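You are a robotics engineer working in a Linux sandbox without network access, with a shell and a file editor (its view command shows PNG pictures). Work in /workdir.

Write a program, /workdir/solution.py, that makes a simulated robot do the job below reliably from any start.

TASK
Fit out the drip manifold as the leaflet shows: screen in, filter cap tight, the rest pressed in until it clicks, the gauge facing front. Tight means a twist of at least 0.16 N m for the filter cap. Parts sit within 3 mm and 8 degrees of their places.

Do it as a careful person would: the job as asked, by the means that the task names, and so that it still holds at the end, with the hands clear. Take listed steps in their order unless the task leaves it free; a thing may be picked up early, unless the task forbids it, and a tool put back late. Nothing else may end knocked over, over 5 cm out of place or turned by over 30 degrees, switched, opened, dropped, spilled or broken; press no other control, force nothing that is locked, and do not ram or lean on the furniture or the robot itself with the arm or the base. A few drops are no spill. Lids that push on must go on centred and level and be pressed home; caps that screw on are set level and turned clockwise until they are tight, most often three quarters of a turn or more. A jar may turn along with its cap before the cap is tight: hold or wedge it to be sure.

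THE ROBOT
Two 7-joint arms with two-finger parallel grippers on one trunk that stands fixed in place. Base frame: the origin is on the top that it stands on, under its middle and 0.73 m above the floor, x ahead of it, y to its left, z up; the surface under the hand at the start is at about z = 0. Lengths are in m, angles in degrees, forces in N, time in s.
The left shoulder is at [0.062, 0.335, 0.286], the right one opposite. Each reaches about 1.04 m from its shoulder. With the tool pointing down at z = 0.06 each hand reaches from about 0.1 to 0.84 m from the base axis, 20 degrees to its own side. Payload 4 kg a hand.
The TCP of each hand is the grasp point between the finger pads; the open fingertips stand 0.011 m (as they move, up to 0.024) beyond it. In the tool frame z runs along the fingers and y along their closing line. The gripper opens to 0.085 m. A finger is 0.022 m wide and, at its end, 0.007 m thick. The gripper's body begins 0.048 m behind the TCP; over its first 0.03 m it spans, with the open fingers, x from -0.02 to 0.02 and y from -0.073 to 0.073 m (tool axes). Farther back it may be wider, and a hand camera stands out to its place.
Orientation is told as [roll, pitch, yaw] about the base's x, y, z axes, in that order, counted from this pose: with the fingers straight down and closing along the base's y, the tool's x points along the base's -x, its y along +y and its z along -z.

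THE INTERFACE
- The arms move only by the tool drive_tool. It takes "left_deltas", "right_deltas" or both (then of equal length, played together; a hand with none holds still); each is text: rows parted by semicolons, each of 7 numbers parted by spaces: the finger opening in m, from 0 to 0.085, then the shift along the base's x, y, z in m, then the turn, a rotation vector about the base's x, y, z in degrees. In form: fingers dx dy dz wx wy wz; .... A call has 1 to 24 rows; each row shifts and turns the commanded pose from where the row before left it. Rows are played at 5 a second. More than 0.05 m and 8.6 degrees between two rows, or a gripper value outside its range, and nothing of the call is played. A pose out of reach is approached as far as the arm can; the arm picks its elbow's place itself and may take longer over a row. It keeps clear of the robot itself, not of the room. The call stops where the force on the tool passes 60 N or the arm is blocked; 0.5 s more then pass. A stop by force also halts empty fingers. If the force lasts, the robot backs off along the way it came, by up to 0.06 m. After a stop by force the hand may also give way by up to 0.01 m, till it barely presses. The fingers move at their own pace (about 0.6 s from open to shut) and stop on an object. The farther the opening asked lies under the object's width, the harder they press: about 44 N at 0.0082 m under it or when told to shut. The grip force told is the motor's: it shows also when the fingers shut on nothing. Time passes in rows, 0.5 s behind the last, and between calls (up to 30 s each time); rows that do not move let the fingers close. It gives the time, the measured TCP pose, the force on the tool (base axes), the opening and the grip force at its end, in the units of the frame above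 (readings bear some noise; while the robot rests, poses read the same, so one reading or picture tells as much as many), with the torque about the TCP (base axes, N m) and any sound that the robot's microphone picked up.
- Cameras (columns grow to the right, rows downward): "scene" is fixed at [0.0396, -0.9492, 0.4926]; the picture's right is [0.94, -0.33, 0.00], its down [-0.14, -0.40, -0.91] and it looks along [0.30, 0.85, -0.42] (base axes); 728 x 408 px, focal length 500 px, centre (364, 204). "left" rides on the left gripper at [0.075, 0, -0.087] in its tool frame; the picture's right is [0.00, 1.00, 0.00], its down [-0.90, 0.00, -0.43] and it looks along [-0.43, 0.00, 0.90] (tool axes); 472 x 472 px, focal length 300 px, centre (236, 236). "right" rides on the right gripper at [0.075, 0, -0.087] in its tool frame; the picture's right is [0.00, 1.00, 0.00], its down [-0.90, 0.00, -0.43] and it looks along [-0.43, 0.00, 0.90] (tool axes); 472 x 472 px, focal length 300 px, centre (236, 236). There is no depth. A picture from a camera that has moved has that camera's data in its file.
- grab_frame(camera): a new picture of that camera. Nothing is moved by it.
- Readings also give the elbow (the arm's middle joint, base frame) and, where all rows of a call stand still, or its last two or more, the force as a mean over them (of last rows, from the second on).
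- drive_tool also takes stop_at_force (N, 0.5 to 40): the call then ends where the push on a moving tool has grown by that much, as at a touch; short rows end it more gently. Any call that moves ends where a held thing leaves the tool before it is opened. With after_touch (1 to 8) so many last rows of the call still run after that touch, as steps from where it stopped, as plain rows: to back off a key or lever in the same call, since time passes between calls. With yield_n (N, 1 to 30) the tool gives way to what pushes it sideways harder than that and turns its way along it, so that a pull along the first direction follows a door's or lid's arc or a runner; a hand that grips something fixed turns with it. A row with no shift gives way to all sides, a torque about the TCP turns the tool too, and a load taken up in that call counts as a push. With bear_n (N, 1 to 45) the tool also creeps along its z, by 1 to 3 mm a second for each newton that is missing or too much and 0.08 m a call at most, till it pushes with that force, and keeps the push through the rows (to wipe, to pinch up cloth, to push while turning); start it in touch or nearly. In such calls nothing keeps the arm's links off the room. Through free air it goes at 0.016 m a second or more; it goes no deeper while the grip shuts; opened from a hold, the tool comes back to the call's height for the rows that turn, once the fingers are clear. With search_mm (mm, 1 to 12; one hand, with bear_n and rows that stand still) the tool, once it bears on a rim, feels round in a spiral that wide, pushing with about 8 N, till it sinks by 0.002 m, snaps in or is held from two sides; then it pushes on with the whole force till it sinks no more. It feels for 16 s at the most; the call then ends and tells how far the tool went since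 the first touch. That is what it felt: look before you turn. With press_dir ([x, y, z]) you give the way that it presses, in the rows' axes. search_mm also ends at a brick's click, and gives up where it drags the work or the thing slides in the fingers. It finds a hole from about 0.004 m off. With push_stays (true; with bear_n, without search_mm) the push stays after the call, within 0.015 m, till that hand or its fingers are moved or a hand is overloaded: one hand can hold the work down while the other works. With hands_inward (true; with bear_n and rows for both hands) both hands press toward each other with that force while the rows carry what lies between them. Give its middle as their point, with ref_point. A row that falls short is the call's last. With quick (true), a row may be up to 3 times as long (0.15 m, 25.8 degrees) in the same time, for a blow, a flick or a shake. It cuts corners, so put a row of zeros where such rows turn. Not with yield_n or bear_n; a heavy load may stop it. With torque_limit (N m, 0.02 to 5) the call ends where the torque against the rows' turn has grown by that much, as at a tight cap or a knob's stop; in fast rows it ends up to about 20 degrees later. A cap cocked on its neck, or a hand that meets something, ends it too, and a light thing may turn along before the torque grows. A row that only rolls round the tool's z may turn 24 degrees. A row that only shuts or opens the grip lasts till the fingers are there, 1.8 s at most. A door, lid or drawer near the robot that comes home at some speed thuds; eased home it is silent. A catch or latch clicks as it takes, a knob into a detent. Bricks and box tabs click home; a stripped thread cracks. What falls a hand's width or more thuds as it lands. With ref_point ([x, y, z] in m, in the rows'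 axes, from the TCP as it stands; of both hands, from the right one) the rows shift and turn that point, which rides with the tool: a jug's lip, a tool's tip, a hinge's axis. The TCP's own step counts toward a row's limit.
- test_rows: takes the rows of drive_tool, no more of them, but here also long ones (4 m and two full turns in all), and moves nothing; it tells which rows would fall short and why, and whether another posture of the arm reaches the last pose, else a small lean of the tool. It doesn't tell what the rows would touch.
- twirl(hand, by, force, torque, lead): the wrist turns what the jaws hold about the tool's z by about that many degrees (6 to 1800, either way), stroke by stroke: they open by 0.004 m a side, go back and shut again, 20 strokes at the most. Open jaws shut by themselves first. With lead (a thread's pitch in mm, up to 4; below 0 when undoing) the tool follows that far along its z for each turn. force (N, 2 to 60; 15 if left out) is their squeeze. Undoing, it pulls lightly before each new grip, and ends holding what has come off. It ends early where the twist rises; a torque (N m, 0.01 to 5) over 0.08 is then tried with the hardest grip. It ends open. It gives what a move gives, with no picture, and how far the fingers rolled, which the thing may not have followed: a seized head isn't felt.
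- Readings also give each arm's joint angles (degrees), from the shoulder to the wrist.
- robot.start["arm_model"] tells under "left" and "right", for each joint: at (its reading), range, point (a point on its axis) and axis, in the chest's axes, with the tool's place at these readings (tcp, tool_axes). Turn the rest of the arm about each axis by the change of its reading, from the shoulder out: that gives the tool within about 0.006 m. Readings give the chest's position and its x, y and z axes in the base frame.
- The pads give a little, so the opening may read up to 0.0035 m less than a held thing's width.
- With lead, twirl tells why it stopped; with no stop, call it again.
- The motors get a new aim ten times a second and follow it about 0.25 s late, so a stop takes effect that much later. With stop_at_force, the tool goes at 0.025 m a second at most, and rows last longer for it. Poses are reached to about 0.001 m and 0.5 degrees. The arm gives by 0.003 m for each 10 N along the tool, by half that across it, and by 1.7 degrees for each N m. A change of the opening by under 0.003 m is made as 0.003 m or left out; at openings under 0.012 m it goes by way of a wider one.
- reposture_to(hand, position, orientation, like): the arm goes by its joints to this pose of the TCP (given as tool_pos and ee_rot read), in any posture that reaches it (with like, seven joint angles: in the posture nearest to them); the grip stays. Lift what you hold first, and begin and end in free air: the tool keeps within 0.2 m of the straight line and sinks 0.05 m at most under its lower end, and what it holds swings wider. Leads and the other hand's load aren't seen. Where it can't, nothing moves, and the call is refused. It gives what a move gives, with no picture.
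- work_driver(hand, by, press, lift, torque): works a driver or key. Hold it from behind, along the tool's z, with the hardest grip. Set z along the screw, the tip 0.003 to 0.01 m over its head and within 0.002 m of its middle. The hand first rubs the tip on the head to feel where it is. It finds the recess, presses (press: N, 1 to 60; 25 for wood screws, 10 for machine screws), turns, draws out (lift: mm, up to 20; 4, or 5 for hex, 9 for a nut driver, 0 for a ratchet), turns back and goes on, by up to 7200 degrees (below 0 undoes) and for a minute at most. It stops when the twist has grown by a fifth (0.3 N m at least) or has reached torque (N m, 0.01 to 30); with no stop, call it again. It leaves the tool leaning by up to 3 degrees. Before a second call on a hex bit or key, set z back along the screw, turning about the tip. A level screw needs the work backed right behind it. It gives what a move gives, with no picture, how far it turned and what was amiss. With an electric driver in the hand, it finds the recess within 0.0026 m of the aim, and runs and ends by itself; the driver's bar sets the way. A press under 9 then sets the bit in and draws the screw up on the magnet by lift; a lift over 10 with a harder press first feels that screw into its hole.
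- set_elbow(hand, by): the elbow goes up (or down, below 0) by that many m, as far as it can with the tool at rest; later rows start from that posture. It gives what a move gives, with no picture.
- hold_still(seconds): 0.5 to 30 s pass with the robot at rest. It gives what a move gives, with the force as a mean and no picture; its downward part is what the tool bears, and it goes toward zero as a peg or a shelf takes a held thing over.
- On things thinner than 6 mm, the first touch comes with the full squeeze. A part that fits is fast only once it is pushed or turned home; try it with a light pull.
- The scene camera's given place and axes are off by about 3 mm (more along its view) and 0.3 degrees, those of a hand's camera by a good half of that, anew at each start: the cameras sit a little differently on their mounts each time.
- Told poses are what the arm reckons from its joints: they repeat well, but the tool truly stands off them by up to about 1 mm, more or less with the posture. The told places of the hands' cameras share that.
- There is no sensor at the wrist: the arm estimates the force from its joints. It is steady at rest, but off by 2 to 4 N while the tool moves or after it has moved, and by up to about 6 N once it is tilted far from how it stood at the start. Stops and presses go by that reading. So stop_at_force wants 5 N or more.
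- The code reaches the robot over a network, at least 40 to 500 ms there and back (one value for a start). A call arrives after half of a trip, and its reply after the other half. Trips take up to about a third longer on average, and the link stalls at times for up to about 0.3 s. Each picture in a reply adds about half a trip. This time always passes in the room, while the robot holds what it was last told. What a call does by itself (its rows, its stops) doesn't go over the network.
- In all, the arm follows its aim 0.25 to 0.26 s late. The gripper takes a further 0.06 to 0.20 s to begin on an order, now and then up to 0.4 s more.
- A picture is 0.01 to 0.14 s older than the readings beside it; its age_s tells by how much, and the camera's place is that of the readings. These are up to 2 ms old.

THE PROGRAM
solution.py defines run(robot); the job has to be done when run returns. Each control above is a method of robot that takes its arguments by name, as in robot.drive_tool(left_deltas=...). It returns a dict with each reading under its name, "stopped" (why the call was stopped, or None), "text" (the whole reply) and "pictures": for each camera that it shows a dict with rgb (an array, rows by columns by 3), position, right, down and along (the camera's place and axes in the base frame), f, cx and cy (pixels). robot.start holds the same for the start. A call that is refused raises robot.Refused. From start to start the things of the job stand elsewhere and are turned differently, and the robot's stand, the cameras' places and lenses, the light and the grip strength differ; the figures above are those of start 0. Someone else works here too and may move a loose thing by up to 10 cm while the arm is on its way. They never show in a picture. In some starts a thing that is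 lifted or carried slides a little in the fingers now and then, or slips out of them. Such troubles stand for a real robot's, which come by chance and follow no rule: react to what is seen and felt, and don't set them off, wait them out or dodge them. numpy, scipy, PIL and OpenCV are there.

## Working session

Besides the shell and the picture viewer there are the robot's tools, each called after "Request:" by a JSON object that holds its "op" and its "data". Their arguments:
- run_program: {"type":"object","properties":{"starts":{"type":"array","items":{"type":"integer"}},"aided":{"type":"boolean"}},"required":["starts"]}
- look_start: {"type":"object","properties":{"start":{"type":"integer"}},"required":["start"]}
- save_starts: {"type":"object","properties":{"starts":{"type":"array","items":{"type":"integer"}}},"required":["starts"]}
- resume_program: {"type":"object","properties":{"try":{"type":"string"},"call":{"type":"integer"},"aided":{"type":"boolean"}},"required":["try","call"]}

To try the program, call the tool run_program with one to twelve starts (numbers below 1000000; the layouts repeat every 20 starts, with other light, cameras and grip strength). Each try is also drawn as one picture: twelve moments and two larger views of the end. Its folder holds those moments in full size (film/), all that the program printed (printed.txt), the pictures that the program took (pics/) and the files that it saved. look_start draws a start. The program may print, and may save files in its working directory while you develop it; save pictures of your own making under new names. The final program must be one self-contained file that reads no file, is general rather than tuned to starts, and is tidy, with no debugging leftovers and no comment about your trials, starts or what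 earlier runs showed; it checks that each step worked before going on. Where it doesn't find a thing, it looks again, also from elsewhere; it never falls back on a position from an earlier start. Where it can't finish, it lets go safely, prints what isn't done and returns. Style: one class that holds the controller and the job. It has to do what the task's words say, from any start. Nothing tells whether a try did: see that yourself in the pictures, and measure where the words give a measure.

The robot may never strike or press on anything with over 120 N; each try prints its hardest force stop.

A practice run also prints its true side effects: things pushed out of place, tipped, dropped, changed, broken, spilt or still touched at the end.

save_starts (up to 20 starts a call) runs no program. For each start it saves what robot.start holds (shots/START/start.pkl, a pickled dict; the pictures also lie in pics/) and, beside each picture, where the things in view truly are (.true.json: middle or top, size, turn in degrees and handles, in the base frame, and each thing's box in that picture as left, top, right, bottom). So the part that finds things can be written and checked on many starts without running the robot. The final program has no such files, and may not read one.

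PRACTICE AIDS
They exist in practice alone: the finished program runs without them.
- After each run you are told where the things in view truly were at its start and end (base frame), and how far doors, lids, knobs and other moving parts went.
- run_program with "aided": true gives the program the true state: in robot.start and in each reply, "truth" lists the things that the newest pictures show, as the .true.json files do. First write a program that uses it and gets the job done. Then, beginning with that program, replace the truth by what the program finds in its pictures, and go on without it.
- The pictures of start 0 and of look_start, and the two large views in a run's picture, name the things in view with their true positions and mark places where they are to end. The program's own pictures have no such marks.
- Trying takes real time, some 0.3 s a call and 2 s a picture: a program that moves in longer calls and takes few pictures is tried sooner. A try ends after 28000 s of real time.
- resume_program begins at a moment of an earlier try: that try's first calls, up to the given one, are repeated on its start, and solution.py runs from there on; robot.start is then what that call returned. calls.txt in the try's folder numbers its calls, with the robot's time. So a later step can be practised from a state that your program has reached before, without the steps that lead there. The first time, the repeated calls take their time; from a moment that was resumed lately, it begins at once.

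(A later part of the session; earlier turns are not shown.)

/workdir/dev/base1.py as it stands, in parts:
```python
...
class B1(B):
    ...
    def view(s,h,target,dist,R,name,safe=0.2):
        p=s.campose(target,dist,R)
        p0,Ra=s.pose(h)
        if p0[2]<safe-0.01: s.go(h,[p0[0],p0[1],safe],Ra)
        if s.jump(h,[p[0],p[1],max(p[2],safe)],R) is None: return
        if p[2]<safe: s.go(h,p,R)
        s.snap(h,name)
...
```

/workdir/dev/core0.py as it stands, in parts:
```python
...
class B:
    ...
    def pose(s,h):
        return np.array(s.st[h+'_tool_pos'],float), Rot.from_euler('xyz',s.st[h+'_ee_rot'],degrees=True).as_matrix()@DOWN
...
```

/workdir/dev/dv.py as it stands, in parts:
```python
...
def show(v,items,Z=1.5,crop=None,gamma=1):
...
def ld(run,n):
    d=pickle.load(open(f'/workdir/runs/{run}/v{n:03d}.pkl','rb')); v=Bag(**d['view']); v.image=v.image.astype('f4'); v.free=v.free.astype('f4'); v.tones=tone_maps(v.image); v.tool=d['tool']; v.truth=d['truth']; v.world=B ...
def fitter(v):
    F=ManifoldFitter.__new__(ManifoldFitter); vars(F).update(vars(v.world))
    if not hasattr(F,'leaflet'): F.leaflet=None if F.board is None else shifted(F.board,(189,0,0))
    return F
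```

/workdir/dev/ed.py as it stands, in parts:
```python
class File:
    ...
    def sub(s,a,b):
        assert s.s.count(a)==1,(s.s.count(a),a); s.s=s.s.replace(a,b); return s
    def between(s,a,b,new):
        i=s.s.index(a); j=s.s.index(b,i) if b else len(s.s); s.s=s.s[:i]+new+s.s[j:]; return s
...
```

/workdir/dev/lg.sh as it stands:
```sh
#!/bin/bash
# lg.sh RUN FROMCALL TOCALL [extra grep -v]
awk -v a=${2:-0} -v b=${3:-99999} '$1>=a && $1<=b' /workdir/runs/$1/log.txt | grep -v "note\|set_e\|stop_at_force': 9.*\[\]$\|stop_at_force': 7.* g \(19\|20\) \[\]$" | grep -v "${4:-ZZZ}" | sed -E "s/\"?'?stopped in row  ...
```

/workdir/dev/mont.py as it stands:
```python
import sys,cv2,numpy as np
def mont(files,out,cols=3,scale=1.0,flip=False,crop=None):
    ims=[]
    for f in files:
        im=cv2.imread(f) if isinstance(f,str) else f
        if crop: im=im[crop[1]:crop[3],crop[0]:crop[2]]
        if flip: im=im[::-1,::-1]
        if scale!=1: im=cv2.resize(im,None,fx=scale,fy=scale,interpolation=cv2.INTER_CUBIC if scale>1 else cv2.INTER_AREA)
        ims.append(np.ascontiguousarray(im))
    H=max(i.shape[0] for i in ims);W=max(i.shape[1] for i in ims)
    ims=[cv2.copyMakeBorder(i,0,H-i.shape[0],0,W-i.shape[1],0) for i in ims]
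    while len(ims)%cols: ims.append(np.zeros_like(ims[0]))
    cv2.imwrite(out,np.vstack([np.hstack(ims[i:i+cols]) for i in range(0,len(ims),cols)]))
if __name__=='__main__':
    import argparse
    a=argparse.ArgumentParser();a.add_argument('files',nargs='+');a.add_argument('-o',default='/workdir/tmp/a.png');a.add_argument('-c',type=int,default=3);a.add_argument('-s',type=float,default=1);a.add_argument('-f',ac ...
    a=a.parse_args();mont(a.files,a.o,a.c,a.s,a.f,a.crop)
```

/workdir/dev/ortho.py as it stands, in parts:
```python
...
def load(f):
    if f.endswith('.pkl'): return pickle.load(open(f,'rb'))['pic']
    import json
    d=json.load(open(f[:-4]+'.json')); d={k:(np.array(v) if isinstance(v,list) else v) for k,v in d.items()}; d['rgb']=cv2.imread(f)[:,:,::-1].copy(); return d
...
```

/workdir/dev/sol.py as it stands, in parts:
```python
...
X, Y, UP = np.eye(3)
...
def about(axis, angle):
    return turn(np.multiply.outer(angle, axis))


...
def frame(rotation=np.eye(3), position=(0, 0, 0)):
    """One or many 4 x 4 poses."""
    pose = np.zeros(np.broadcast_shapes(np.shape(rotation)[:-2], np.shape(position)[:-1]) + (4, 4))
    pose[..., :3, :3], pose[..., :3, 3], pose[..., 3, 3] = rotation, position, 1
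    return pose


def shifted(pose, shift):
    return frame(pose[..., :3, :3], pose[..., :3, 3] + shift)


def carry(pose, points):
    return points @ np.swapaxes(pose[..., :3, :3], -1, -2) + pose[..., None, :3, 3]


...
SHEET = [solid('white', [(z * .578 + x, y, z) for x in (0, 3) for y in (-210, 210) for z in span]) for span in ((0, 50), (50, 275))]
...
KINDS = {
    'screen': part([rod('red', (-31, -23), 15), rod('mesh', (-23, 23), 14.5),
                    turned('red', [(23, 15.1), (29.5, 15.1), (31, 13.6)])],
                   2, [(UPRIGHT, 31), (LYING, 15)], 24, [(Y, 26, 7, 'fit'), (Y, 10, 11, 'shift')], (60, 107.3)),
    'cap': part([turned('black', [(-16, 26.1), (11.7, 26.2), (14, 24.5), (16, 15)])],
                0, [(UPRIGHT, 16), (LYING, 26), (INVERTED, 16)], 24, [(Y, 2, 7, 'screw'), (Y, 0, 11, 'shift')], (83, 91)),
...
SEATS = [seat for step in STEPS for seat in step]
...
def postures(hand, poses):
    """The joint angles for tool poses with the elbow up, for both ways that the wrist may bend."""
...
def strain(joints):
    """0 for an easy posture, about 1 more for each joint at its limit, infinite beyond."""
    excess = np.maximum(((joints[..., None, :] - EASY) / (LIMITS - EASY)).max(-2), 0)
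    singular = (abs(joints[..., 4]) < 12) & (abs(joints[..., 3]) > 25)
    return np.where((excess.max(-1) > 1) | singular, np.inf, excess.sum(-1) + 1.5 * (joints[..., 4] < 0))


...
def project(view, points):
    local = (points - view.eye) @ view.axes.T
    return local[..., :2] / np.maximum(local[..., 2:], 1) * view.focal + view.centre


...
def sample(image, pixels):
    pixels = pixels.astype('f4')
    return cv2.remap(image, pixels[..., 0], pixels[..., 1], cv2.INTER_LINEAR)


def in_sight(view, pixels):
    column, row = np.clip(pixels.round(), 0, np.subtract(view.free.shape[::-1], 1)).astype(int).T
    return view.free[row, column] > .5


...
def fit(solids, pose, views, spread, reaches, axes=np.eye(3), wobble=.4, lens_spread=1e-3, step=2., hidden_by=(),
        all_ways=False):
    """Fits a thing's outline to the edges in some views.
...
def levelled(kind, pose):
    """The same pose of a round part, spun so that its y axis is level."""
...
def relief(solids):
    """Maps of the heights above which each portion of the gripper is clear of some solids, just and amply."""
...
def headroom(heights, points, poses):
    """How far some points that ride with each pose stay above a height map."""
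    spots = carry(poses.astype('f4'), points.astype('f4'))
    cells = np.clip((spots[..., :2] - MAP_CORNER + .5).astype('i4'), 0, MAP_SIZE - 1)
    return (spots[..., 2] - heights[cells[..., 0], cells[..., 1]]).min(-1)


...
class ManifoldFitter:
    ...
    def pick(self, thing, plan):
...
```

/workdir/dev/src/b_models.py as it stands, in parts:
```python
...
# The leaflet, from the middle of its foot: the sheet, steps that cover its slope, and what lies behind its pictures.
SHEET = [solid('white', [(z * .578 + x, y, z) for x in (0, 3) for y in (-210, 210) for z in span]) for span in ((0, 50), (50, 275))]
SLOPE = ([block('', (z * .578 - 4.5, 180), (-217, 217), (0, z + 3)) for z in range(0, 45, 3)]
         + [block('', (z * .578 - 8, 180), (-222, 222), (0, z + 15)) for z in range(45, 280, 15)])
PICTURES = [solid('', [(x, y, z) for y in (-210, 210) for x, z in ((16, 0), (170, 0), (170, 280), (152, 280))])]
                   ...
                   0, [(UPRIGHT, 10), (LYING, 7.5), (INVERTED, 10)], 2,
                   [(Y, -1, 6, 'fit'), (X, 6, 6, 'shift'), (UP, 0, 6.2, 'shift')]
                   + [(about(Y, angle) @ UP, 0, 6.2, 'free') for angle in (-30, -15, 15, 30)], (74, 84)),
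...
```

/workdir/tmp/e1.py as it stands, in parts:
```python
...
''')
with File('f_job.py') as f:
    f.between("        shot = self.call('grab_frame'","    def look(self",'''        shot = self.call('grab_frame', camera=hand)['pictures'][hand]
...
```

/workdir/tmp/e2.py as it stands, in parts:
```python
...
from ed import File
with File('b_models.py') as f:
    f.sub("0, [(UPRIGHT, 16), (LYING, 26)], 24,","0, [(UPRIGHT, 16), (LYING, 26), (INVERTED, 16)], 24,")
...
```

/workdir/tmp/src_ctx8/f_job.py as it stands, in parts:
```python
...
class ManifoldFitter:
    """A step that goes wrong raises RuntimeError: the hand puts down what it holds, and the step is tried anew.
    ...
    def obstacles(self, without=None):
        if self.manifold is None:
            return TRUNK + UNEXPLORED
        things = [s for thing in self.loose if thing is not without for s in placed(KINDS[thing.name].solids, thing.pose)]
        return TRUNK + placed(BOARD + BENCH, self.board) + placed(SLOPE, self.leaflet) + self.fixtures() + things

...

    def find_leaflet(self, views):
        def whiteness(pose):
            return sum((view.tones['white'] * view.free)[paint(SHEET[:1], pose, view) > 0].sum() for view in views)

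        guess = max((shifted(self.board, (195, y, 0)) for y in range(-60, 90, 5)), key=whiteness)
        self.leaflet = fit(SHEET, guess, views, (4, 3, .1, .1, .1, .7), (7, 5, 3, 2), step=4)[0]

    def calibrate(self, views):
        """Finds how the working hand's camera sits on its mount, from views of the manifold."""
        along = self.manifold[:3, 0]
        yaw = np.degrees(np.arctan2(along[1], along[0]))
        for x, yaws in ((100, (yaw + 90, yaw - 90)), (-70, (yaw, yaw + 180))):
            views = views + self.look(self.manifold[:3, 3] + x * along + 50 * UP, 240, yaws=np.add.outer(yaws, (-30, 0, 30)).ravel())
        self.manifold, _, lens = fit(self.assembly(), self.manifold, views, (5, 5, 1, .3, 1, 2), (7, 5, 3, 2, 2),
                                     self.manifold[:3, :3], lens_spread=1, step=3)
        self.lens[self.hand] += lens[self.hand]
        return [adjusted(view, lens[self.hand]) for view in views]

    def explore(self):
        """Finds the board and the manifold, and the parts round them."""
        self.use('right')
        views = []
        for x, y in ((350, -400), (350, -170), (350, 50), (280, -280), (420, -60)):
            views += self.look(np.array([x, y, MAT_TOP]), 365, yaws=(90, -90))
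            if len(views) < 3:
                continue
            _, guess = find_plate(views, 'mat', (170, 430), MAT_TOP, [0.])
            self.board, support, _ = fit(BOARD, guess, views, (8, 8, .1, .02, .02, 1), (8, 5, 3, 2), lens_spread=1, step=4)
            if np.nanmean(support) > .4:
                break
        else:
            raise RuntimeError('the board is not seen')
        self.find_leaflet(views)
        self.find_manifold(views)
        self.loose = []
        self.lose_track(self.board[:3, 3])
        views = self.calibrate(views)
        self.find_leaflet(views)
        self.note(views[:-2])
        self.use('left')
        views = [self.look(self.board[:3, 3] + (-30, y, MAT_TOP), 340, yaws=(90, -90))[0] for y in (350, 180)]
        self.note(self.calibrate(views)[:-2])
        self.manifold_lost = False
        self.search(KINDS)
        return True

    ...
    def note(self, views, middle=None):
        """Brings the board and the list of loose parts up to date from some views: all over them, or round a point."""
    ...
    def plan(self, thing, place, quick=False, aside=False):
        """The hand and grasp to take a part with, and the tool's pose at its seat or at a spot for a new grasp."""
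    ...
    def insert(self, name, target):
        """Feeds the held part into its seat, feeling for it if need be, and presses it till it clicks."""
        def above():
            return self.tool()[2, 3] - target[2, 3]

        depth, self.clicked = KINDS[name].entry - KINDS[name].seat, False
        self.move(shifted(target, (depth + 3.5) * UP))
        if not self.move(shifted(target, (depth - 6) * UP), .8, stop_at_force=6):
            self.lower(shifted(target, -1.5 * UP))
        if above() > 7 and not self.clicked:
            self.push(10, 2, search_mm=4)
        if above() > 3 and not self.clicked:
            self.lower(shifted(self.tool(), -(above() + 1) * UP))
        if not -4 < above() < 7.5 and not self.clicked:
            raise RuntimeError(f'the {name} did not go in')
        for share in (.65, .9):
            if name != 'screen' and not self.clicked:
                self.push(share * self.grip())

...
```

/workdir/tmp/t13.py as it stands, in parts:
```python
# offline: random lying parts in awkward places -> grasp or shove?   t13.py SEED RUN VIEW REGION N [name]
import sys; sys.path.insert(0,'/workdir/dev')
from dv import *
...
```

View /workdir/tmp/a.png

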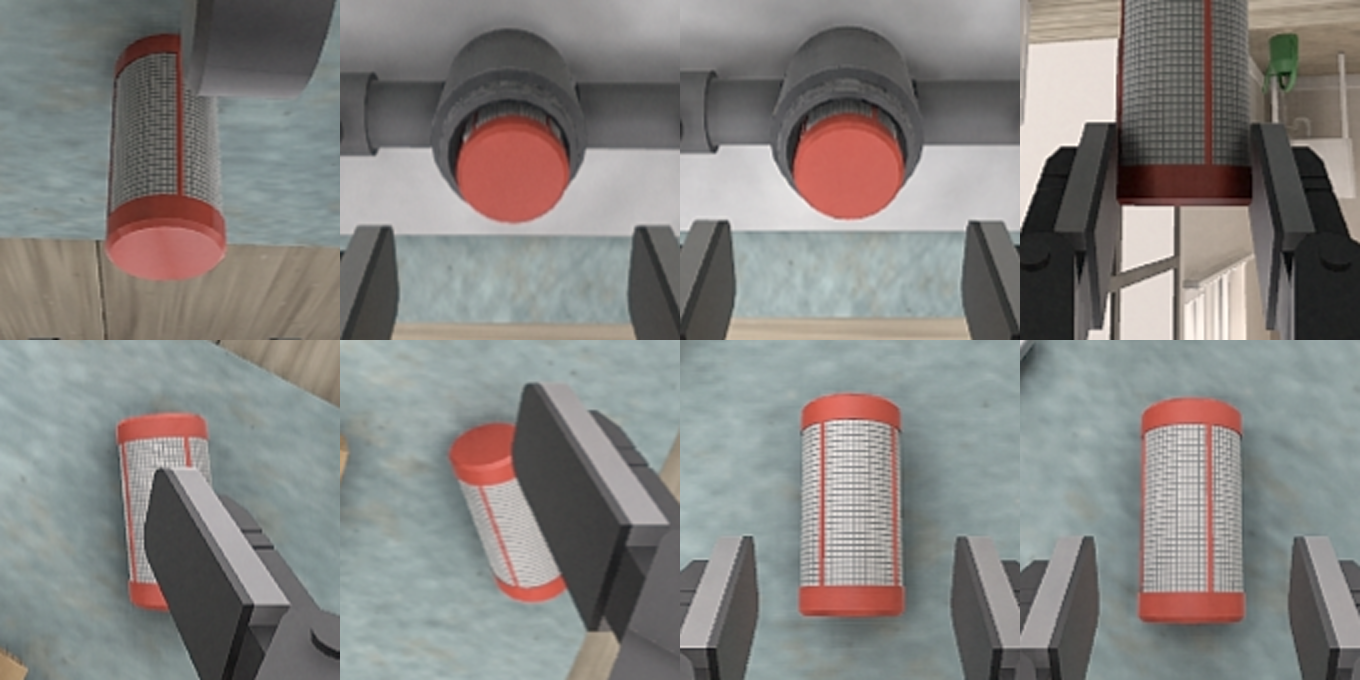

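```bash
cd /workdir; cat tmp/t13.py; cat > tmp/e3.py <<'E'
import sys; sys.path.insert(0,'/workdir/dev')
from ed import File
with File('f_job.py') as f:
    f.sub("""        if above() > 7 and not self.clicked:""","""        if above() > max(7, depth / 3) and not self.clicked:""")
    f.sub("""        if not -4 < above() < 7.5 and not self.clicked:""","""        if not -4 < above() < max(7.5, depth / 3) and not self.clicked:""")
E
python3 tmp/e3.py; python3 dev/build.py; cat > tmp/t45.py <<'E'
import sys; sys.path.insert(0,'/workdir/dev')
from dv import *
rng=np.random.default_rng(int(sys.argv[1])); v=ld(sys.argv[2],int(sys.argv[3]))
for name in sys.argv[4].split(','):
  kind=KINDS[name]; place=[p for n,p in SEATS if n==name][0]
  for ri,(rest,h) in enumerate(kind.rests):
    for rep in range(int(sys.argv[5])):
        F=fitter(v); F.loose=[t for t in F.loose if t.name!=name]; F.failed=[]
        H=relief(F.obstacles())[1][1]
        while True:
            p=F.board[:2,3]+rng.uniform(-1,1,2)*(150,400)
            if headroom(H,kind.points*(1,1,0),frame(position=(*p,14))[None])[0]>0: break
        th=Bag(name=name,pose=levelled(kind,frame(about(UP,rng.uniform(0,360))@rest,(*p,9+h)))); F.loose.append(th); out=[]
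        t0=time.time()
        for k in range(6):
            P=F.plan(th,place)
            if P.cost==np.inf: out.append('INF'); break
            out.append('%s%.1f'%(P.hand[0],P.cost)); F.hand=P.hand
            if P.seats: out.append('seat'); break
            th.pose=levelled(kind,P.target@np.linalg.inv(P.grasp)); out.append('>z%+.0f'%th.pose[2,2])
        print(name,'rest',ri,p.round(),*out,'%.0fs'%(time.time()-t0))
E
python3 tmp/t45.py 1 024_start4 17 cap,stopper,handle,gauge 3
```

```text
# offline: random lying parts in awkward places -> grasp or shove?   t13.py SEED RUN VIEW REGION N [name]
import sys; sys.path.insert(0,'/workdir/dev')
from dv import *
rng=np.random.default_rng(int(sys.argv[1])); v=ld(sys.argv[2],int(sys.argv[3])); F=fitter(v); F.failed=[]; F.loose=[]; F.held=None
region,N=sys.argv[4],int(sys.argv[5]); name=sys.argv[6] if len(sys.argv)>6 else 'blue'; K=KINDS[name]; r=[h for R,h in K.rests if abs(R[2,2])<.1][0]
B=F.board[:3,3]*(1,1,0); obs=F.obstacles(); sk=skin(K.solids,2)
def depth(P):
    pts=carry(P,sk); d=0
    for s in obs:
        if np.linalg.norm(np.clip(P[:3,3],s.points.min(0),s.points.max(0))-P[:3,3])<35: d=max(d,-(pts@s.planes[:,:3].T+s.planes[:,3]).max(1).min())
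    return d
def lying(p,yaw): 
    p=np.array(p,float); return levelled(K,frame(about(UP,yaw)@LYING,np.r_[p[:2],max(grounds(F.supports(),np.r_[p[:2],0],0))+r+(0.3)]))
def sample_pose():
    while 1:
        yaw=rng.uniform(0,360)
        if region=='groove':
            global obs
            foot=rng.uniform(186,198); F.leaflet=frame(position=B+(foot+3,0,0)); obs=placed(BOARD[:1],F.board)+placed([solid('',[(x,y,z) for y in (-210,210) for x,z in ((0,0),(170,0),(159,275))])],frame(position=B+(foot,0,0)))
            for _ in range(300):
                P=lying(B+(rng.uniform(176,foot-3),rng.uniform(-230,230),0),rng.uniform(0,360)); P=frame(turn(P[:3,1]*rng.choice([0,rng.uniform(-40,40)]))@P[:3,:3],P[:3,3]); P[2,3]=9.5
                while depth(P)>.3 or carry(P,sk)[:,2].min()<-.2: P[2,3]+=.5
                if P[2,3]<13.5: return P
        if region=='window':
            P=lying(B+(rng.uniform(-250,340),590,0),yaw); P[1,3]+=B[1]+612.5-carry(P,sk)[:,1].max(); return P
        if region=='racks': p=B+(rng.uniform(-125,10),rng.uniform(-425,-230),0)
        if region=='man': p=carry(F.manifold,np.array([[rng.uniform(-220,220),rng.uniform(-85,85),0]]))[0]
        if region=='pipes': p=carry(F.manifold,np.array([[rng.uniform(40,200),rng.uniform(-25,25),0]]))[0]
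        if region=='table':
            p=B+(rng.uniform(-420,365),rng.uniform(-594,594),0)
            if F.margin(p)>0 or p[0]-B[0]>170 and abs(p[1]-B[1])<290: continue
        P=lying(p,yaw); d=depth(P)
        if d<.4 and (region=='table' or depth(P@frame(position=(0,0,0)))<.4 and max(depth(shifted(P,3*w)) for w in (X,-X,Y,-Y))>.5 or rng.random()<.1): return P
place=SEATS[-1][1]; bad=0; t0=time.time()
for i in range(N):
    th=Bag(name=name,pose=sample_pose()); F.loose=[th]; F.failed=[]; txt=f"{(th.pose[:3,3]-B).round()} ax{th.pose[:2,2].round(1)} "; show_=False
    for k in range(4):
        c=F.plan(th,place,quick=True).cost; txt+=f'c{c:.1f} '
        if c<10: break
        t1=time.time(); P=F.plan_shove(th); show_=True
        if P is None: txt+='NOSHOVE '; break
        txt+=f"shove {P.hand[0]} {P.shift[:2].round()} lean{np.degrees(np.arccos(-P.start[2,2]-1e-9)):.0f} {time.time()-t1:.0f}s "; F.failed.append(P.start)
        new=lying(th.pose[:3,3]+P.shift,np.degrees(np.arctan2(th.pose[1,2],th.pose[0,2]))+90)
        if region=='groove' and abs(new[1,3]-B[1])<290: new[2,3]=th.pose[2,3]
        th.pose=new
    bad+=c==np.inf
    if show_: print(txt, 'FAIL'*int(c==np.inf))
print(region,'bad',bad,'of',N,'%.0fs'%(time.time()-t0))
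cap rest 0 [328. 390.] l0.6 seat 1s
cap rest 0 [ 460. -121.] l0.1 seat 0s
cap rest 0 [423. -43.] l0.1 seat 0s
cap rest 1 [ 411. -128.] l2.3 >z+1 l0.1 seat 3s
cap rest 1 [321. 414.] l4.7 >z+0 r2.9 >z+1 r0.0 seat 4s
cap rest 1 [392.  62.] l3.7 >z+0 l2.8 >z+1 l0.1 seat 5s
cap rest 2 [223. 405.] l6.1 >z+0 l2.6 >z+1 l0.1 seat 5s
cap rest 2 [408. 120.] l5.8 >z+0 l2.8 >z+1 l0.1 seat 6s
cap rest 2 [427.  37.] l5.6 >z+0 l2.7 >z+1 l0.1 seat 5s
stopper rest 0 [421. 176.] r2.7 seat 2s
stopper rest 0 [232. 271.] l3.3 >z+0 l1.4 seat 2s
stopper rest 0 [199. 314.] r3.9 >z+0 r1.3 seat 2s
stopper rest 1 [438.   7.] l4.9 >z+0 l1.6 seat 2s
stopper rest 1 [177. 146.] l5.7 >z+0 l1.6 seat 2s
stopper rest 1 [ 426. -145.] l4.6 >z+0 l1.6 seat 2s
handle rest 0 [ 464. -250.] l0.2 seat 0s
handle rest 0 [443. -32.] l0.2 seat 0s
handle rest 0 [451. 291.] l0.2 seat 0s
handle rest 1 [ 424. -320.] r4.9 >z+0 l3.2 >z+1 r0.7 seat 8s
handle rest 1 [393. 153.] l3.8 >z+1 l0.4 seat 4s
handle rest 1 [435. 135.] l4.8 >z+0 r3.7 >z+1 r0.0 seat 8s
handle rest 2 [234. 426.] INF 0s
handle rest 2 [393. -79.] INF 3s
handle rest 2 [348. 407.] INF 3s
gauge rest 0 [412. 237.] l2.8 >z+0 r2.0 seat 3s
gauge rest 0 [450. 181.] l2.8 seat 0s
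gauge rest 0 [464. -49.] l2.4 >z+0 l1.4 seat 2s
gauge rest 1 [427. -58.] INF 2s
gauge rest 1 [235. 420.] INF 1s
gauge rest 1 [323. 407.] INF 1s
```

```bash
cd /workdir; dev/lg.sh 024_start10 280 335 | cut -c1-220; sed -n '308,316p' runs/024_start10/calls.txt | cut -c1-250
```

```text
 283 707 v64 picked w 18.9 g 46
 286 714 v65 line fit [0.4 0.1 0.2] 0deg s0.85 TRUE-est [0.5 -0.5 -0.1] tilt 0 corr [0.1 0.2 0.3] z 84.0
 288 719 r {saf: 6} p [314.9 12.5 89.5] F [-3.8, -1.8, -1.6] w 18.9 g 46 []
 289 720 r {saf: 7} p [314.7 12.6 86.2] F [-3.2, -1.2, 5.3] w 18.9 g 46 []
 290 722 r {bear_n: 29.965000000000003} p [314.5 12.6 84.1] F [-3.4, -7.7, 29.6] w 18.9 g 45 [heard: snap]
 292 725 STEP green (138, 35)
 296 733 plan green [427.9 150.2 18.5] axis [5. -9. 0.] t0.86 e0.95 TRUE-est [-0.9 -0.2 -0.5] tilt 90 | right cost 1.2 w 19 lean 38 52 seats 0.4s
 298 738 v68 catch green
 299 738 v69 caught False [427.9 150.2 18.5] w 32.0
 299 738 SETBACK RuntimeError: the green was no longer where it had been seen
 305 749 plan green [411.2 -238. 18.5] axis [9. 3. 0.] t0.84 e0.92 TRUE-est [-1.2 -1. -0.5] tilt 90 | right cost 3.1 w 19 lean 38 52 seats 0.3s
 311 761 v72 picked w 18.9 g 46
 313 770 r {} p [634.4 -15.2 292.6] F [0.3, -4.9, 2.2] w 18.9 g 46 [stops so far: 1, stopped in row 8 (right hand): the arm was blocked (hand on something outside)]
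 313 770 travel failed the right hand did not arrive: stopped in row 8 (right hand): the arm was blocked (hand on something outside)] gap [363.4 63.4]
 313 770 SETBACK RuntimeError: the right hand did not arrive: stopped in row 8 (right hand): the arm was blocked (hand on something outside)
 314 772 r {} p [629. -10.2 288.9] F [-1.8, -2.1, 1.6] w 18.9 g 46 [stops so far: 1]
 315 778 r {} p [427.8 -219.2 51.4] F [-3.2, 1.4, 0.7] w 18.9 g 46 [stops so far: 1]
 316 779 r {saf: 7} p [427.6 -218.7 37.6] F [-1.9, 2.4, 2.2] w 18.9 g 46 [stops so far: 1]
 317 781 r {} p [427.6 -218.7 37.5] F [-1.3, 2.2, 0.3] w 33.6 g 0 [stops so far: 1]
 318 782 r {} p [427.3 -218.7 82. ] F [-3.4, 1.5, -0.2] w 33.6 g 0 [stops so far: 1]
 319 789 r {} p [264.2 -665. 192.7] F [-3.6, -0.6, -0.3] w 33.6 g 0 [stops so far: 1]
 320 791 r {} p [140.4 -719.5 220.5] F [-1.5, -2.2, 1.4] w 33.6 g 0 [stops so far: 1]
 321 795 l {} p [494.8 187.5 188.1] F [0.9, -0.1, 0.8] w 84.8 g 0 [stops so far: 1]
 322 798 l {} p [478.2 -208.9 127.6] F [-1.3, -0.1, -0.2] w 84.8 g 0 [stops so far: 1]
 324 801 l {} p [371.2 -239.5 126.5] F [0.3, 1.2, 1.4] w 84.8 g 0 [stops so far: 1]
 325 801 plan green [425.1 -232.2 18.5] axis [2. 10. 0.] t0.75 e0.95 TRUE-est [-0.1 0.2 -0.5] tilt 90 | left cost 1.2 w 19 lean 45 45 seats 0.3s
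 327 807 l {} p [427.1 -220. 78.1] F [-0.6, -1.1, 0.7] w 32.0 g 0 [stops so far: 1]
 329 809 l {} p [427. -220. 63.7] F [-1.9, -0.9, 0.1] w 32.0 g 0 [stops so far: 1]
 330 812 l {saf: 9} p [427.6 -219.5 36. ] F [-0.7, -0.3, 0.2] w 32.0 g 0 [stops so far: 1]
 331 813 l {} p [427.6 -219.5 36.1] F [-0.5, -0.3, 0.4] w 18.9 g 46 [stops so far: 1]
 332 814 l {} p [427. -219.8 66.6] F [-1.7, 0.7, 0.9] w 18.9 g 46 [stops so far: 1]
 332 814 v75 picked w 18.9 g 46
 333 819 l {} p [305.7 -24.6 107.5] F [1.3, 0.5, 1.3] w 18.9 g 46 [stops so far: 1]
 334 819 v76 line fit [-0.2 0.1 0.3] 2deg s0.69 TRUE-est [0.8 0.8 -0.9] tilt 0 corr [-1.1 0.6 0.5] z 85.9
 335 821 l {} p [304.3 -24.1 99.7] F [0.2, 1.3, 1.9] w 18.9 g 46 [stops so far: 1]
308 755.6 s drive_tool
309 758.8 s drive_tool
310 760.1 s drive_tool
311 761.4 s drive_tool
312 767.8 s drive_tool
313 770.0 s drive_tool
314 771.6 s drive_tool
315 777.5 s drive_tool
316 779.4 s drive_tool
```

```bash
cd /workdir; awk '$1>=305 && $1<=313' runs/024_start10/log.txt | grep "picked\|travel failed" | cut -c1-520; cat > tmp/t46.py <<'E'
import sys; sys.path.insert(0,'/workdir/dev')
from dv import *
v=ld('024_start10',72); F=fitter(v); print(F.board[:3,3],F.leaflet[:3,3],F.manifold[:3,3])
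th=min(F.loose,key=lambda t:np.linalg.norm(t.pose[:3,3]-(411,-238,18))); P=F.plan(th,(138,35)); print(P.hand,P.cost,P.pick.round(2),P.target.round(2),sep='\n')
for p in (shifted(P.pick,30*UP),shifted(P.target,22*UP)): print(postures('right',p).round(), strain(postures('right',p)))
E
python3 tmp/t46.py; ls runs/024_start10/film | head -20
```

```text
 311   761   v72 picked w 18.9 g 46 q [ 34.  57.  32.  82. -18.  86.  22.]
 313   770   travel failed the right hand did not arrive: stopped in row 8 (right hand): the arm was blocked (hand on something outside); the commanded pose is now the measured one to [322.7 -20.6 105.9] gap [363.4  63.4] q [-18.  38. -52.  97. -11.  14.  84.] want [[-17.0, 47.0, 105.0, 49.0, 68.0, -153.0], [-17.0, 47.0, 105.0, -131.0, -68.0, 27.0]]
[325.75 131.04  -0.16] [514.5  220.06   0.02] [274.92 130.58  -0.35]
right
3.1410968281806033
[[   0.74    0.34   -0.58  421.07]
 [   0.27   -0.94   -0.21 -234.46]
 [  -0.62    0.     -0.79   36.82]
 [   0.      0.      0.      1.  ]]
[[ -0.44   0.71  -0.56 322.68]
 [  0.43   0.71   0.56 -20.59]
 [  0.79   0.    -0.61  83.91]
 [  0.     0.     0.     1.  ]]
[[-16.  54.  81.  -2.  83.  -2.]
 [-16.  54.  81. 178. -83. 178.]] [ 0. inf]
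[[ -17.   47.  105.   49.   68. -153.]
 [ -17.   47.  105. -131.  -68.   27.]] [ inf 3.07]
00_0s.png
01_43s.png
02_69s.png
03_112s.png
04_162s.png
05_228s.png
06_361s.png
07_523s.png
08_732s.png
09_951s.png
10_1055s.png
11_1172s.png
```

```bash
cd /workdir; cat > tmp/t47.py <<'E'
import sys; sys.path.insert(0,'/workdir/dev')
from dv import *
for run in sorted(glob.glob('runs/024*')):
    run=run[5:]; last=None; out=[]
    for n in range(1,300):
        if not os.path.exists(f'runs/{run}/v{n:03d}.pkl'): break
        d=pickle.load(open(f'runs/{run}/v{n:03d}.pkl','rb'))
        T=[(t['centre'][:2],t['yaw']) for t in d['truth'] or [] if 'leaflet' in t['name']]
        if T and T!=last: out.append((n,T[0])); last=T
        if n==12: L=d['world']['leaflet'][:2,3].round(); B=d['world']['board'][:2,3].round()
    print(run,'board',B,'est',L,out[:4])
E
python3 tmp/t47.py
```

```text
024_start1 board [372. -70.] est [564. -71.] [(2, ([0.648, -0.07], -90.0))]
024_start10 board [325. 131.] est [515. 220.] [(1, ([0.598, 0.13], -90.0)), (76, ([0.587, 0.231], -90.0)), (95, ([0.591, 0.232], -89.0))]
024_start13 board [375.  80.] est [568.  64.] [(1, ([0.652, 0.064], -89.0))]
024_start14 board [372.  80.] est [577.  92.] [(1, ([0.66, 0.095], -90.0))]
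024_start15 board [324.  80.] est [516.  47.] [(1, ([0.602, 0.043], -90.0))]
024_start17 board [378. 130.] est [573. 105.] [(1, ([0.654, 0.11], -89.0))]
024_start18 board [374.  30.] est [573.  40.] [(1, ([0.658, 0.043], -90.0))]
024_start19 board [374.  31.] est [572.  96.] [(1, ([0.657, 0.098], -90.0))]
024_start32 board [375.  81.] est [569.  64.] [(1, ([0.655, 0.061], -89.0))]
024_start36 board [375.  80.] est [563.  83.] [(1, ([0.648, 0.08], -90.0))]
024_start4 board [325.  30.] est [524.  33.] [(1, ([0.608, 0.031], -90.0))]
024_start8 board [374. -20.] est [565. -18.] [(2, ([0.648, -0.02], -90.0))]
```

```bash
cd /workdir; cat > tmp/t48.py <<'E'
import sys; sys.path.insert(0,'/workdir/dev')
from dv import *
run=sys.argv[1]; W=ld(run,12).world; ims=[]
for n in range(1,6):
    v=ld(run,n); ims.append(show(v,[(SHEET,W.leaflet)],1))
ims.append(cv2.cvtColor(((ld(run,2).tones['white']+1)*127).astype('u1'),cv2.COLOR_GRAY2BGR))
mont(ims,'/workdir/tmp/a.png',3)
E
python3 tmp/t48.py 024_start10
```

```text
(no output)
```

View /workdir/tmp/a.png

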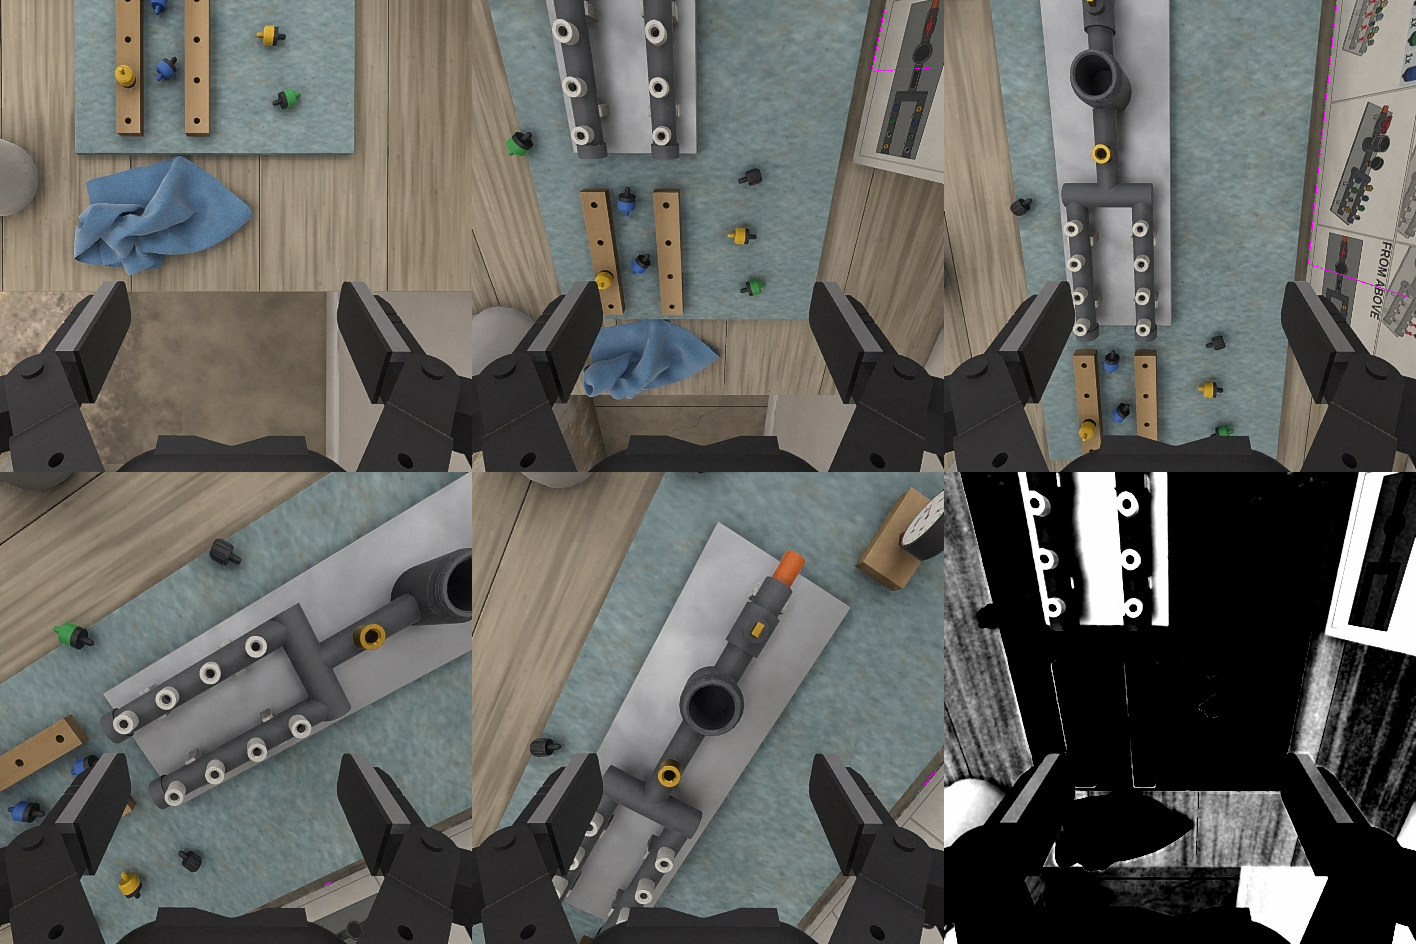

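```bash
cd /workdir; cat > tmp/t49.py <<'E'
import sys; sys.path.insert(0,'/workdir/dev')
from dv import *
def find_leaflet(board, views):
    foot = fit(SHEET, shifted(board, (195, 0, 0)), views, (5, .1, .1, .1, .1, .7), (9, 6, 3, 2), step=4)[0]
    ys = np.arange(-320, 321, 2)
    spots = carry(foot, np.outer(ys, Y) + (3, 0, 5))
    seen = [(sample(view.image, project(view, spots)[None])[0, :, 2], in_sight(view, project(view, spots))) for view in views]
    level = np.median(np.hstack([blue[shown & (abs(ys) < 130)] for blue, shown in seen]))
    paper = sum(np.clip((blue / level - .87) * 10, -1, 1) * shown for blue, shown in seen)
    y = max(range(-90, 91, 2), key=lambda y: paper[abs(ys - y) < 210].sum())
    return fit(SHEET, shifted(foot, y * Y), views, (2, 3, .1, .1, .1, .5), (5, 3, 2), step=4)[0], paper, y
seen=set()
for run in sorted(os.listdir('runs'))[::-1]:
    if not os.path.exists(f'runs/{run}/v012.pkl') or not os.path.exists(f'runs/{run}/v001.pkl') or run[4:] in seen or run[:3] in('025','023','021'): continue
    seen.add(run[4:]); W=ld(run,12).world
    V=[ld(run,n) for n in range(1,8)]; V=[v for v in V if v.hand=='right']
    T=[t for v in V for t in v.truth or [] if 'leaflet' in t['name']]
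    if not T: continue
    T=np.array(T[0]['centre'][:2])*1000
    L,paper,y=find_leaflet(W.board,V); L3=find_leaflet(W.board,V[:3])[0]
    print('%-12s'%run,len(V),(L[:2,3]-T+(85,0)).round(),(L3[:2,3]-T+(85,0)).round(),y,''.join('+' if p>.3 else '-' if p<-.3 else '.' for p in paper[::5]))
E
python3 tmp/t49.py
```

```text
024_start8   5 [1. 5.] [1. 4.] 4 .+++++...--.+++++++++++++++++++++++.+..+...+++--..--.+----------.
024_start4   5 [1. 2.] [1. 2.] 0 ++.--------.++++++++++++++++++++++++++++++++++++++++++.++++......
024_start36  5 [1. 6.] [1. 6.] 4 .++++..----.+++++++++++++++.++++++++++++++++++++++++++...........
024_start32  5 [-0.  4.] [-0.  4.] -18 ++++.----.++++++++++++++++++++++++++++++++++++++++++-............
024_start19  5 [-3. -5.] [-3. -5.] 62 ......++....-+.+.-+++++++++++++++++++++++++++++++++++++++++......
024_start18  5 [ 1. -3.] [ 1. -3.] 10 .........----++++++++++++++++++++++++++++++++++++++++++----......
024_start17  5 [ 6. -3.] [ 5. -3.] -24 ++.------++++++++++++++++++++++++++++++++++++++++................
024_start15  5 [-1.  5.] [-1.  5.] -34 ..-.----++++++++++++++++++++++++++++++++++++++++++-..............
024_start14  5 [ 2. -3.] [ 2. -3.] 12 .------------+++++++++++++++++++++++++++++++++++++++++...........
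024_start13  5 [2. 1.] [2. 1.] -16 +++.+++.-.++++++++++++++++++++++++++++++++++++++++++-............
024_start10  5 [  1. -90.] [  1. -90.] -90 ++++++++++-++++++++++++++++++.-.-..++++++++++++.+................
024_start1   5 [1. 3.] [0. 3.] 8 ++++++++++....++++++++++++++++++++++++++++++++++++++++...++------
022_start11  5 [2. 4.] [2. 4.] -26 ++++++--.++++++++++++++++++++++..+++++++..++......+-.............
020_start9   5 [ 6. -3.] [ 7. -3.] 0 .-.......--.++++++++++++++++++++++++++++++++++++++++++-..........
020_start7   5 [ 6. -1.] [ 7. -2.] -2 .-++......-+++++++++++++++++++++++++++++++++.++++++++--..--------
020_start6   5 [-1. -2.] [-1. -2.] -12 +++++.+..-+++++++++++++++++++++++++++++++++++++++................
020_start20  5 [1. 0.] [1. 0.] -22 ---------....++++++++++++++++++++++++++++++++++++++-.------------
019_start5   5 [2. 1.] [2. 1.] 0 +++++....-...++++++++++++++++++++++++++++++++++++++++..+.........
019_start3   5 [0. 0.] [ 0. -0.] 24 ++++++...+...+++++++++++++++++++++++++++++++++++++++++++---------
019_start2   5 [  1. -87.] [ 0. -3.] -90 ...++++...-+++++++++++++++++++++++...+++++++--+--+--+------......
019_start0   5 [ 2. 44.] [ 2. 44.] 18 ++++...---...++++++++++++++++++++++++++++++++++++++.++++.--------
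017_start12  5 [4. 4.] [4. 4.] -18 ++..-----.++++++++++++++++++++++++++++++++++++++++++.+...........
014_start16  5 [  1. -87.] [-0.  8.] -90 ++++++++++-.++++++++++++++++++...++++.++++++++.+++++++...........
```

```bash
cd /workdir; python3 - <<'E'
s=open('tmp/t49.py').read()
a=s.index("    spots = carry"); b=s.index("    y = max(")
s=s[:a]+'''    paper = 0
    for view in views:
        margin, table = (project(view, carry(foot, np.outer(ys, Y) + spot)) for spot in ((3, 0, 5), (-4, 0, 0)))
        contrast = np.divide(*sample(view.image[..., 2] + 1, np.array([margin, table])))
        paper += np.clip((contrast - 1.3) * 7, -1, 1) * in_sight(view, margin) * in_sight(view, table)
'''+s[b:]
open('tmp/t49.py','w').write(s)
E
python3 tmp/t49.py
```

```text
024_start8   5 [  1. -90.] [  1. -92.] -90 .................................................................
024_start4   5 [  1. -92.] [  1. -92.] -90 ..................+..............................................
024_start36  5 [  1. -90.] [  1. -90.] -90 .................................................................
024_start32  5 [  1. -70.] [  1. -70.] -90 .................................................................
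024_start19  5 [  -4. -159.] [  -4. -159.] -90 ..................++++++++++++++++++.............................
024_start18  5 [   1. -102.] [   1. -102.] -90 ..................+++++++++++++++++..............................
024_start17  5 [  6. -68.] [  6. -69.] -90 .................................................................
024_start15  5 [ -1. -53.] [ -1. -53.] -90 .................................................................
024_start14  5 [   3. -106.] [   3. -106.] -90 .................................................................
024_start13  5 [  3. -73.] [  2. -75.] -90 .................................................................
024_start10  5 [  1. -90.] [  1. -90.] -90 .................................................................
024_start1   5 [ -0. -92.] [ -0. -91.] -90 .................................................................
022_start11  5 [  3. -62.] [  3. -62.] -90 .................................................................
020_start9   5 [  5. -93.] [  6. -93.] -90 .................................................................
020_start7   5 [  7. -87.] [  7. -87.] -90 .................................................................
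020_start6   5 [ -0. -82.] [ -0. -82.] -90 .................................................................
020_start20  5 [ -0. -66.] [ -0. -66.] -90 .................................................................
019_start5   5 [  2. -88.] [  2. -88.] -90 .................................................................
019_start3   5 [   1. -108.] [   1. -109.] -90 .................................................................
019_start2   5 [  1. -87.] [  0. -87.] -90 ..................++++++++++++++++++.............................
019_start0   5 [ -1. -65.] [ -1. -65.] -90 .................................................................
017_start12  5 [  5. -67.] [  5. -66.] -90 .................................................................
014_start16  5 [  1. -87.] [ -0. -88.] -90 ................................................................./workdir/tmp/t49.py:9: RuntimeWarning: invalid value encountered in divide
  contrast = np.divide(*sample(view.image[..., 2] + 1, np.array([margin, table])))
```

```bash
cd /workdir; python3 - <<'E'
s=open('tmp/t49.py').read()
s=s.replace("""        contrast = np.divide(*sample(view.image[..., 2] + 1, np.array([margin, table])))
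        paper += np.clip((contrast - 1.3) * 7, -1, 1)""","""        contrast = (1, -1.3) @ sample(view.image[..., 2], np.array([margin, table]))
        paper += np.clip(contrast / 15, -1, 1)""")
open('tmp/t49.py','w').write(s)
E
python3 tmp/t49.py
```

```text
024_start8   5 [1. 4.] [1. 4.] 2 --.--------.++++++++++++++++++++++++++++++++++++++++++----------.
024_start4   5 [1. 2.] [1. 2.] 2 ------------++++++++++++++++++++++++++++++++++++++++++-----......
024_start36  5 [1. 6.] [1. 2.] 4 -----------.++++++++++++++++++++++++++++++++++++++++++...........
024_start32  5 [-0.  4.] [-0.  4.] -16 ---------.++++++++++++++++++++++++++++++++++++++++++--...........
024_start19  5 [-3. -5.] [-3. -5.] 62 ....--------------+++++++++++++++++++++++++++++++++++++++++......
024_start18  5 [1. 7.] [1. 7.] 18 ....---------++++++++++++++++++++++++++++++++++++++++++----......
024_start17  5 [ 6. -3.] [ 5. -3.] -24 ---------++++++++++++++++++++++++++++++++++++++++................
024_start15  5 [-1.  5.] [-1.  5.] -34 --------++++++++++++++++++++++++++++++++++++++++++----...........
024_start14  5 [ 2. -3.] [ 2. -3.] 12 -------------+++++++++++++++++++++++++++++++++++++++++...........
024_start13  5 [2. 1.] [2. 1.] -16 ----------++++++++++++++++++++++++++++++++++++++++++--...........
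024_start10  5 [ 1. -1.] [ 1. -1.] -2 .+-.-------+++++++++++++++++++++.++++++++++++++++................
024_start1   5 [1. 3.] [0. 3.] 4 ++++...--+....++++++++++++++++++++++++++++++++++++++++-----------
022_start11  5 [2. 4.] [2. 4.] -26 ---------++++++++++++++++++++++++++++++++++++++++++---...........
020_start9   5 [7. 7.] [7. 7.] 8 ..----------++++++++++++++++++++++++++++++++++++++++++----.......
020_start7   5 [ 6. -1.] [ 7. -2.] -2 ----------..+++++++++++++++++++++++++++++++++++++++++------------
020_start6   5 [-1. -2.] [-1. -2.] -10 -----------++++++++++++++++++++++++++++++++++++++................
020_start20  5 [1. 0.] [1. 0.] -26 ---------.....+++++++++++++++++++++++++++++++++++++--------------
019_start5   5 [2. 1.] [2. 1.] 0 ----------...++++++++++++++++++++++++++++++++++......------------
019_start3   5 [0. 0.] [ 0. -0.] 24 ----------...+++++++++++++++++++++++++++++++++++++++++++---------
019_start2   5 [ 1. -4.] [ 0. -3.] -8 ....-------++++++++++++++++++++++++++++++++++++++++++------......
019_start0   5 [ 1. 14.] [ 1. 14.] -18 +++.------....+++++++++++++++++++++++++++++++++++++.-------------
017_start12  5 [4. 4.] [4. 4.] -18 ---------.++++++++++++++++++++++++++++++++++++++++++--...........
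014_start16  5 [1. 8.] [-0.  8.] 4 -----------.++++++++++++++++++++++++++++++++++++++++++...........
```

```bash
cd /workdir; cat > tmp/e4.py <<'E'
import sys; sys.path.insert(0,'/workdir/dev')
from ed import File
with File('b_models.py') as f:
    f.sub("(-222, 222), (0, z + 15)","(-232, 232), (0, z + 15)")
    f.sub("(Y, -1, 6, 'fit'), (X, 6, 6, 'shift'), (UP","(Y, -1, 6, 'fit'), (X, 6, 6, 'shift'), (X, -4.5, 6.5, 'shift'), (UP")
    f.sub("for z in span]) for span in ((0, 50), (50, 275))]","for z in (0, 275)])]")
with File('f_job.py') as f:
    f.between("    def find_leaflet(","    def calibrate(",'''    def find_leaflet(self, views):
        """Finds the sheet's foot, and along it the stretch where the paper's margin outshines the table."""
        foot = fit(SHEET, shifted(self.board, 195 * X), views, (5, .1, .1, .1, .1, .7), (9, 6, 3, 2), step=4)[0]
        along, paper = np.arange(-320, 321, 2), 0
        for view in views:
            margin, table = (project(view, carry(foot, np.outer(along, Y) + spot)) for spot in ((3, 0, 5), (-4, 0, 0)))
            contrast = (1, -1.25) @ sample(view.image[..., 2], np.array([margin, table]))
            paper += np.clip(contrast / 15, -1, 1) * in_sight(view, margin) * in_sight(view, table)
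        middle = max(range(-90, 91, 2), key=lambda y: paper[abs(along - y) < 210].sum())
        self.leaflet = fit(SHEET, shifted(foot, middle * Y), views, (2, 3, .1, .1, .1, .5), (5, 3, 2), step=4)[0]

''')
    f.sub('''        views = self.calibrate(views)
        self.find_leaflet(views)
        self.note(views[:-2])''','''        self.note(self.calibrate(views)[:-2])''')
E
python3 tmp/e4.py; python3 dev/build.py; python3 - <<'E'
s=open('/workdir/tmp/t49.py').read()
a=s.index("def find_leaflet"); b=s.index("seen=set()")
s=s[:a]+'''def find_leaflet(board,views):
    F=ManifoldFitter.__new__(ManifoldFitter); F.board=board; F.find_leaflet(views); return F.leaflet,np.zeros(1),0
'''+s[b:]
open('/workdir/tmp/t49.py','w').write(s)
E
python3 tmp/t49.py | cut -c1-40 | paste - - -; grep -v "set_e\|note$" runs/024_start19/log.txt | grep "STEP\|SETBACK\|plan blue\|searched\|shove\|thud" | cut -c1-190 | head -50
```

```text
024_start8   5 [1. 3.] [1. 3.] 0 .	024_start4   5 [0. 2.] [0. 2.] 0 .	024_start36  5 [1. 3.] [0. 3.] 0 .
024_start32  5 [-1.  5.] [-1.  5.] 0 .	024_start19  5 [-3. -5.] [-3. -5.] 0 .	024_start18  5 [1. 4.] [1. 4.] 0 .
024_start17  5 [ 5. -4.] [ 5. -4.] 0 .	024_start15  5 [-1.  5.] [-1.  4.] 0 .	024_start14  5 [ 2. -3.] [ 2. -3.] 0 .
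024_start13  5 [2. 1.] [1. 0.] 0 .	024_start10  5 [ 1. -1.] [ 1. -1.] 0 .	024_start1   5 [1. 2.] [1. 2.] 0 .
022_start11  5 [2. 4.] [1. 4.] 0 .	020_start9   5 [7. 6.] [7. 6.] 0 .	020_start7   5 [ 6. -2.] [ 6. -2.] 0 .
020_start6   5 [-1. -1.] [-1. -1.] 0 .	020_start20  5 [ 1. -0.] [ 1. -0.] 0 .	019_start5   5 [1. 1.] [1. 1.] 0 .
019_start3   5 [ 0. -0.] [ 0. -0.] 0 .	019_start2   5 [0. 0.] [-0.  0.] 0 .	019_start0   5 [ 3. 17.] [ 3. 17.] 0 .
017_start12  5 [3. 4.] [3. 4.] 0 .	014_start16  5 [-0.  8.] [-0.  8.] 0 .	
  30    63   searched [] 621
  45    94 STEP screen (-78, 0)
  70   146 STEP cap (-78, 0)
 105   305 STEP handle (-140, 0)
 110   314   shove handle [209.8 281.5  13.2] ('left', array([-24.7, -24.7,   0. ]), array([238.6, 310.4,  36.3])) 3.2s
 176   450 STEP gauge (-12, 0)
 200   496 STEP yellow (62, 35)
 221   535 STEP blue (100, 35)
 227   545   plan blue [ 385.8 -331.7   18.5] axis [-9. -5.  0.] t0.88 e0.93 TRUE-est [-0.8  2.7 -0.5] tilt 90 | right cost 6.5 w 22 skew lean 0 0 [ 454.4 -318.1   36. ] 1.1s
 247   594   plan blue [ 456.2 -318.4   18.5] axis [ 3. 10. -0.] t0.83 e0.79 TRUE-est [-0.2  2.4 -0.5] tilt 90 | left cost 1.2 w 19  lean 52 38 seats 0.3s
 263   622 STEP green (138, 35)
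 265   624   searched [] 826
 301   691 STEP stopper (176, 35)
 341   764 STEP blue (62, -35)
 347   778   shove blue [ 192.9 -403.7    9.5] ('right', array([-20.,   0.,   0.]), array([ 242.6, -391.7,   37.4])) 2.2s
 355   796   shove blue [ 190.8 -404.4    9.5] ('right', array([-20.,   0.,   0.]), array([ 231.3, -392.4,   37.4])) 2.0s
 363   812   shove blue [ 188.3 -405.2    9.5] ('left', array([-20.,   0.,   0.]), array([ 229. , -388.1,   35.6])) 2.2s
 377   854   shove blue [ 177.7 -407.9    9.5] ('left', array([-42.4, -42.4,   0. ]), array([ 202.6, -371.7,   35.6])) 2.6s
 392   890   shove blue [ 181.9 -450.     9.5] None 3.0s
 392   890   plan blue [ 181.9 -450.     9.5] axis [ 9. -4.  0.] t0.51 e0.76 TRUE-est [ 3.1 -2.   0.5] tilt 90 | left cost inf w 19  lean 0 90 seats 0.2s
 392   890   SETBACK LookupError: the blue cannot be grasped where it is
 393   896 STEP green (100, -35)
 429   965 STEP stopper (138, -35)
 462  1028 STEP yellow (176, -35)
 499  1100 STEP blue (62, -35)
 516  1126   searched [] 831
 645  1335   searched ['blue'] 0
 803  1656   searched [] 86
 826  1691   searched [] 798
 848  1722   searched [] 799
```

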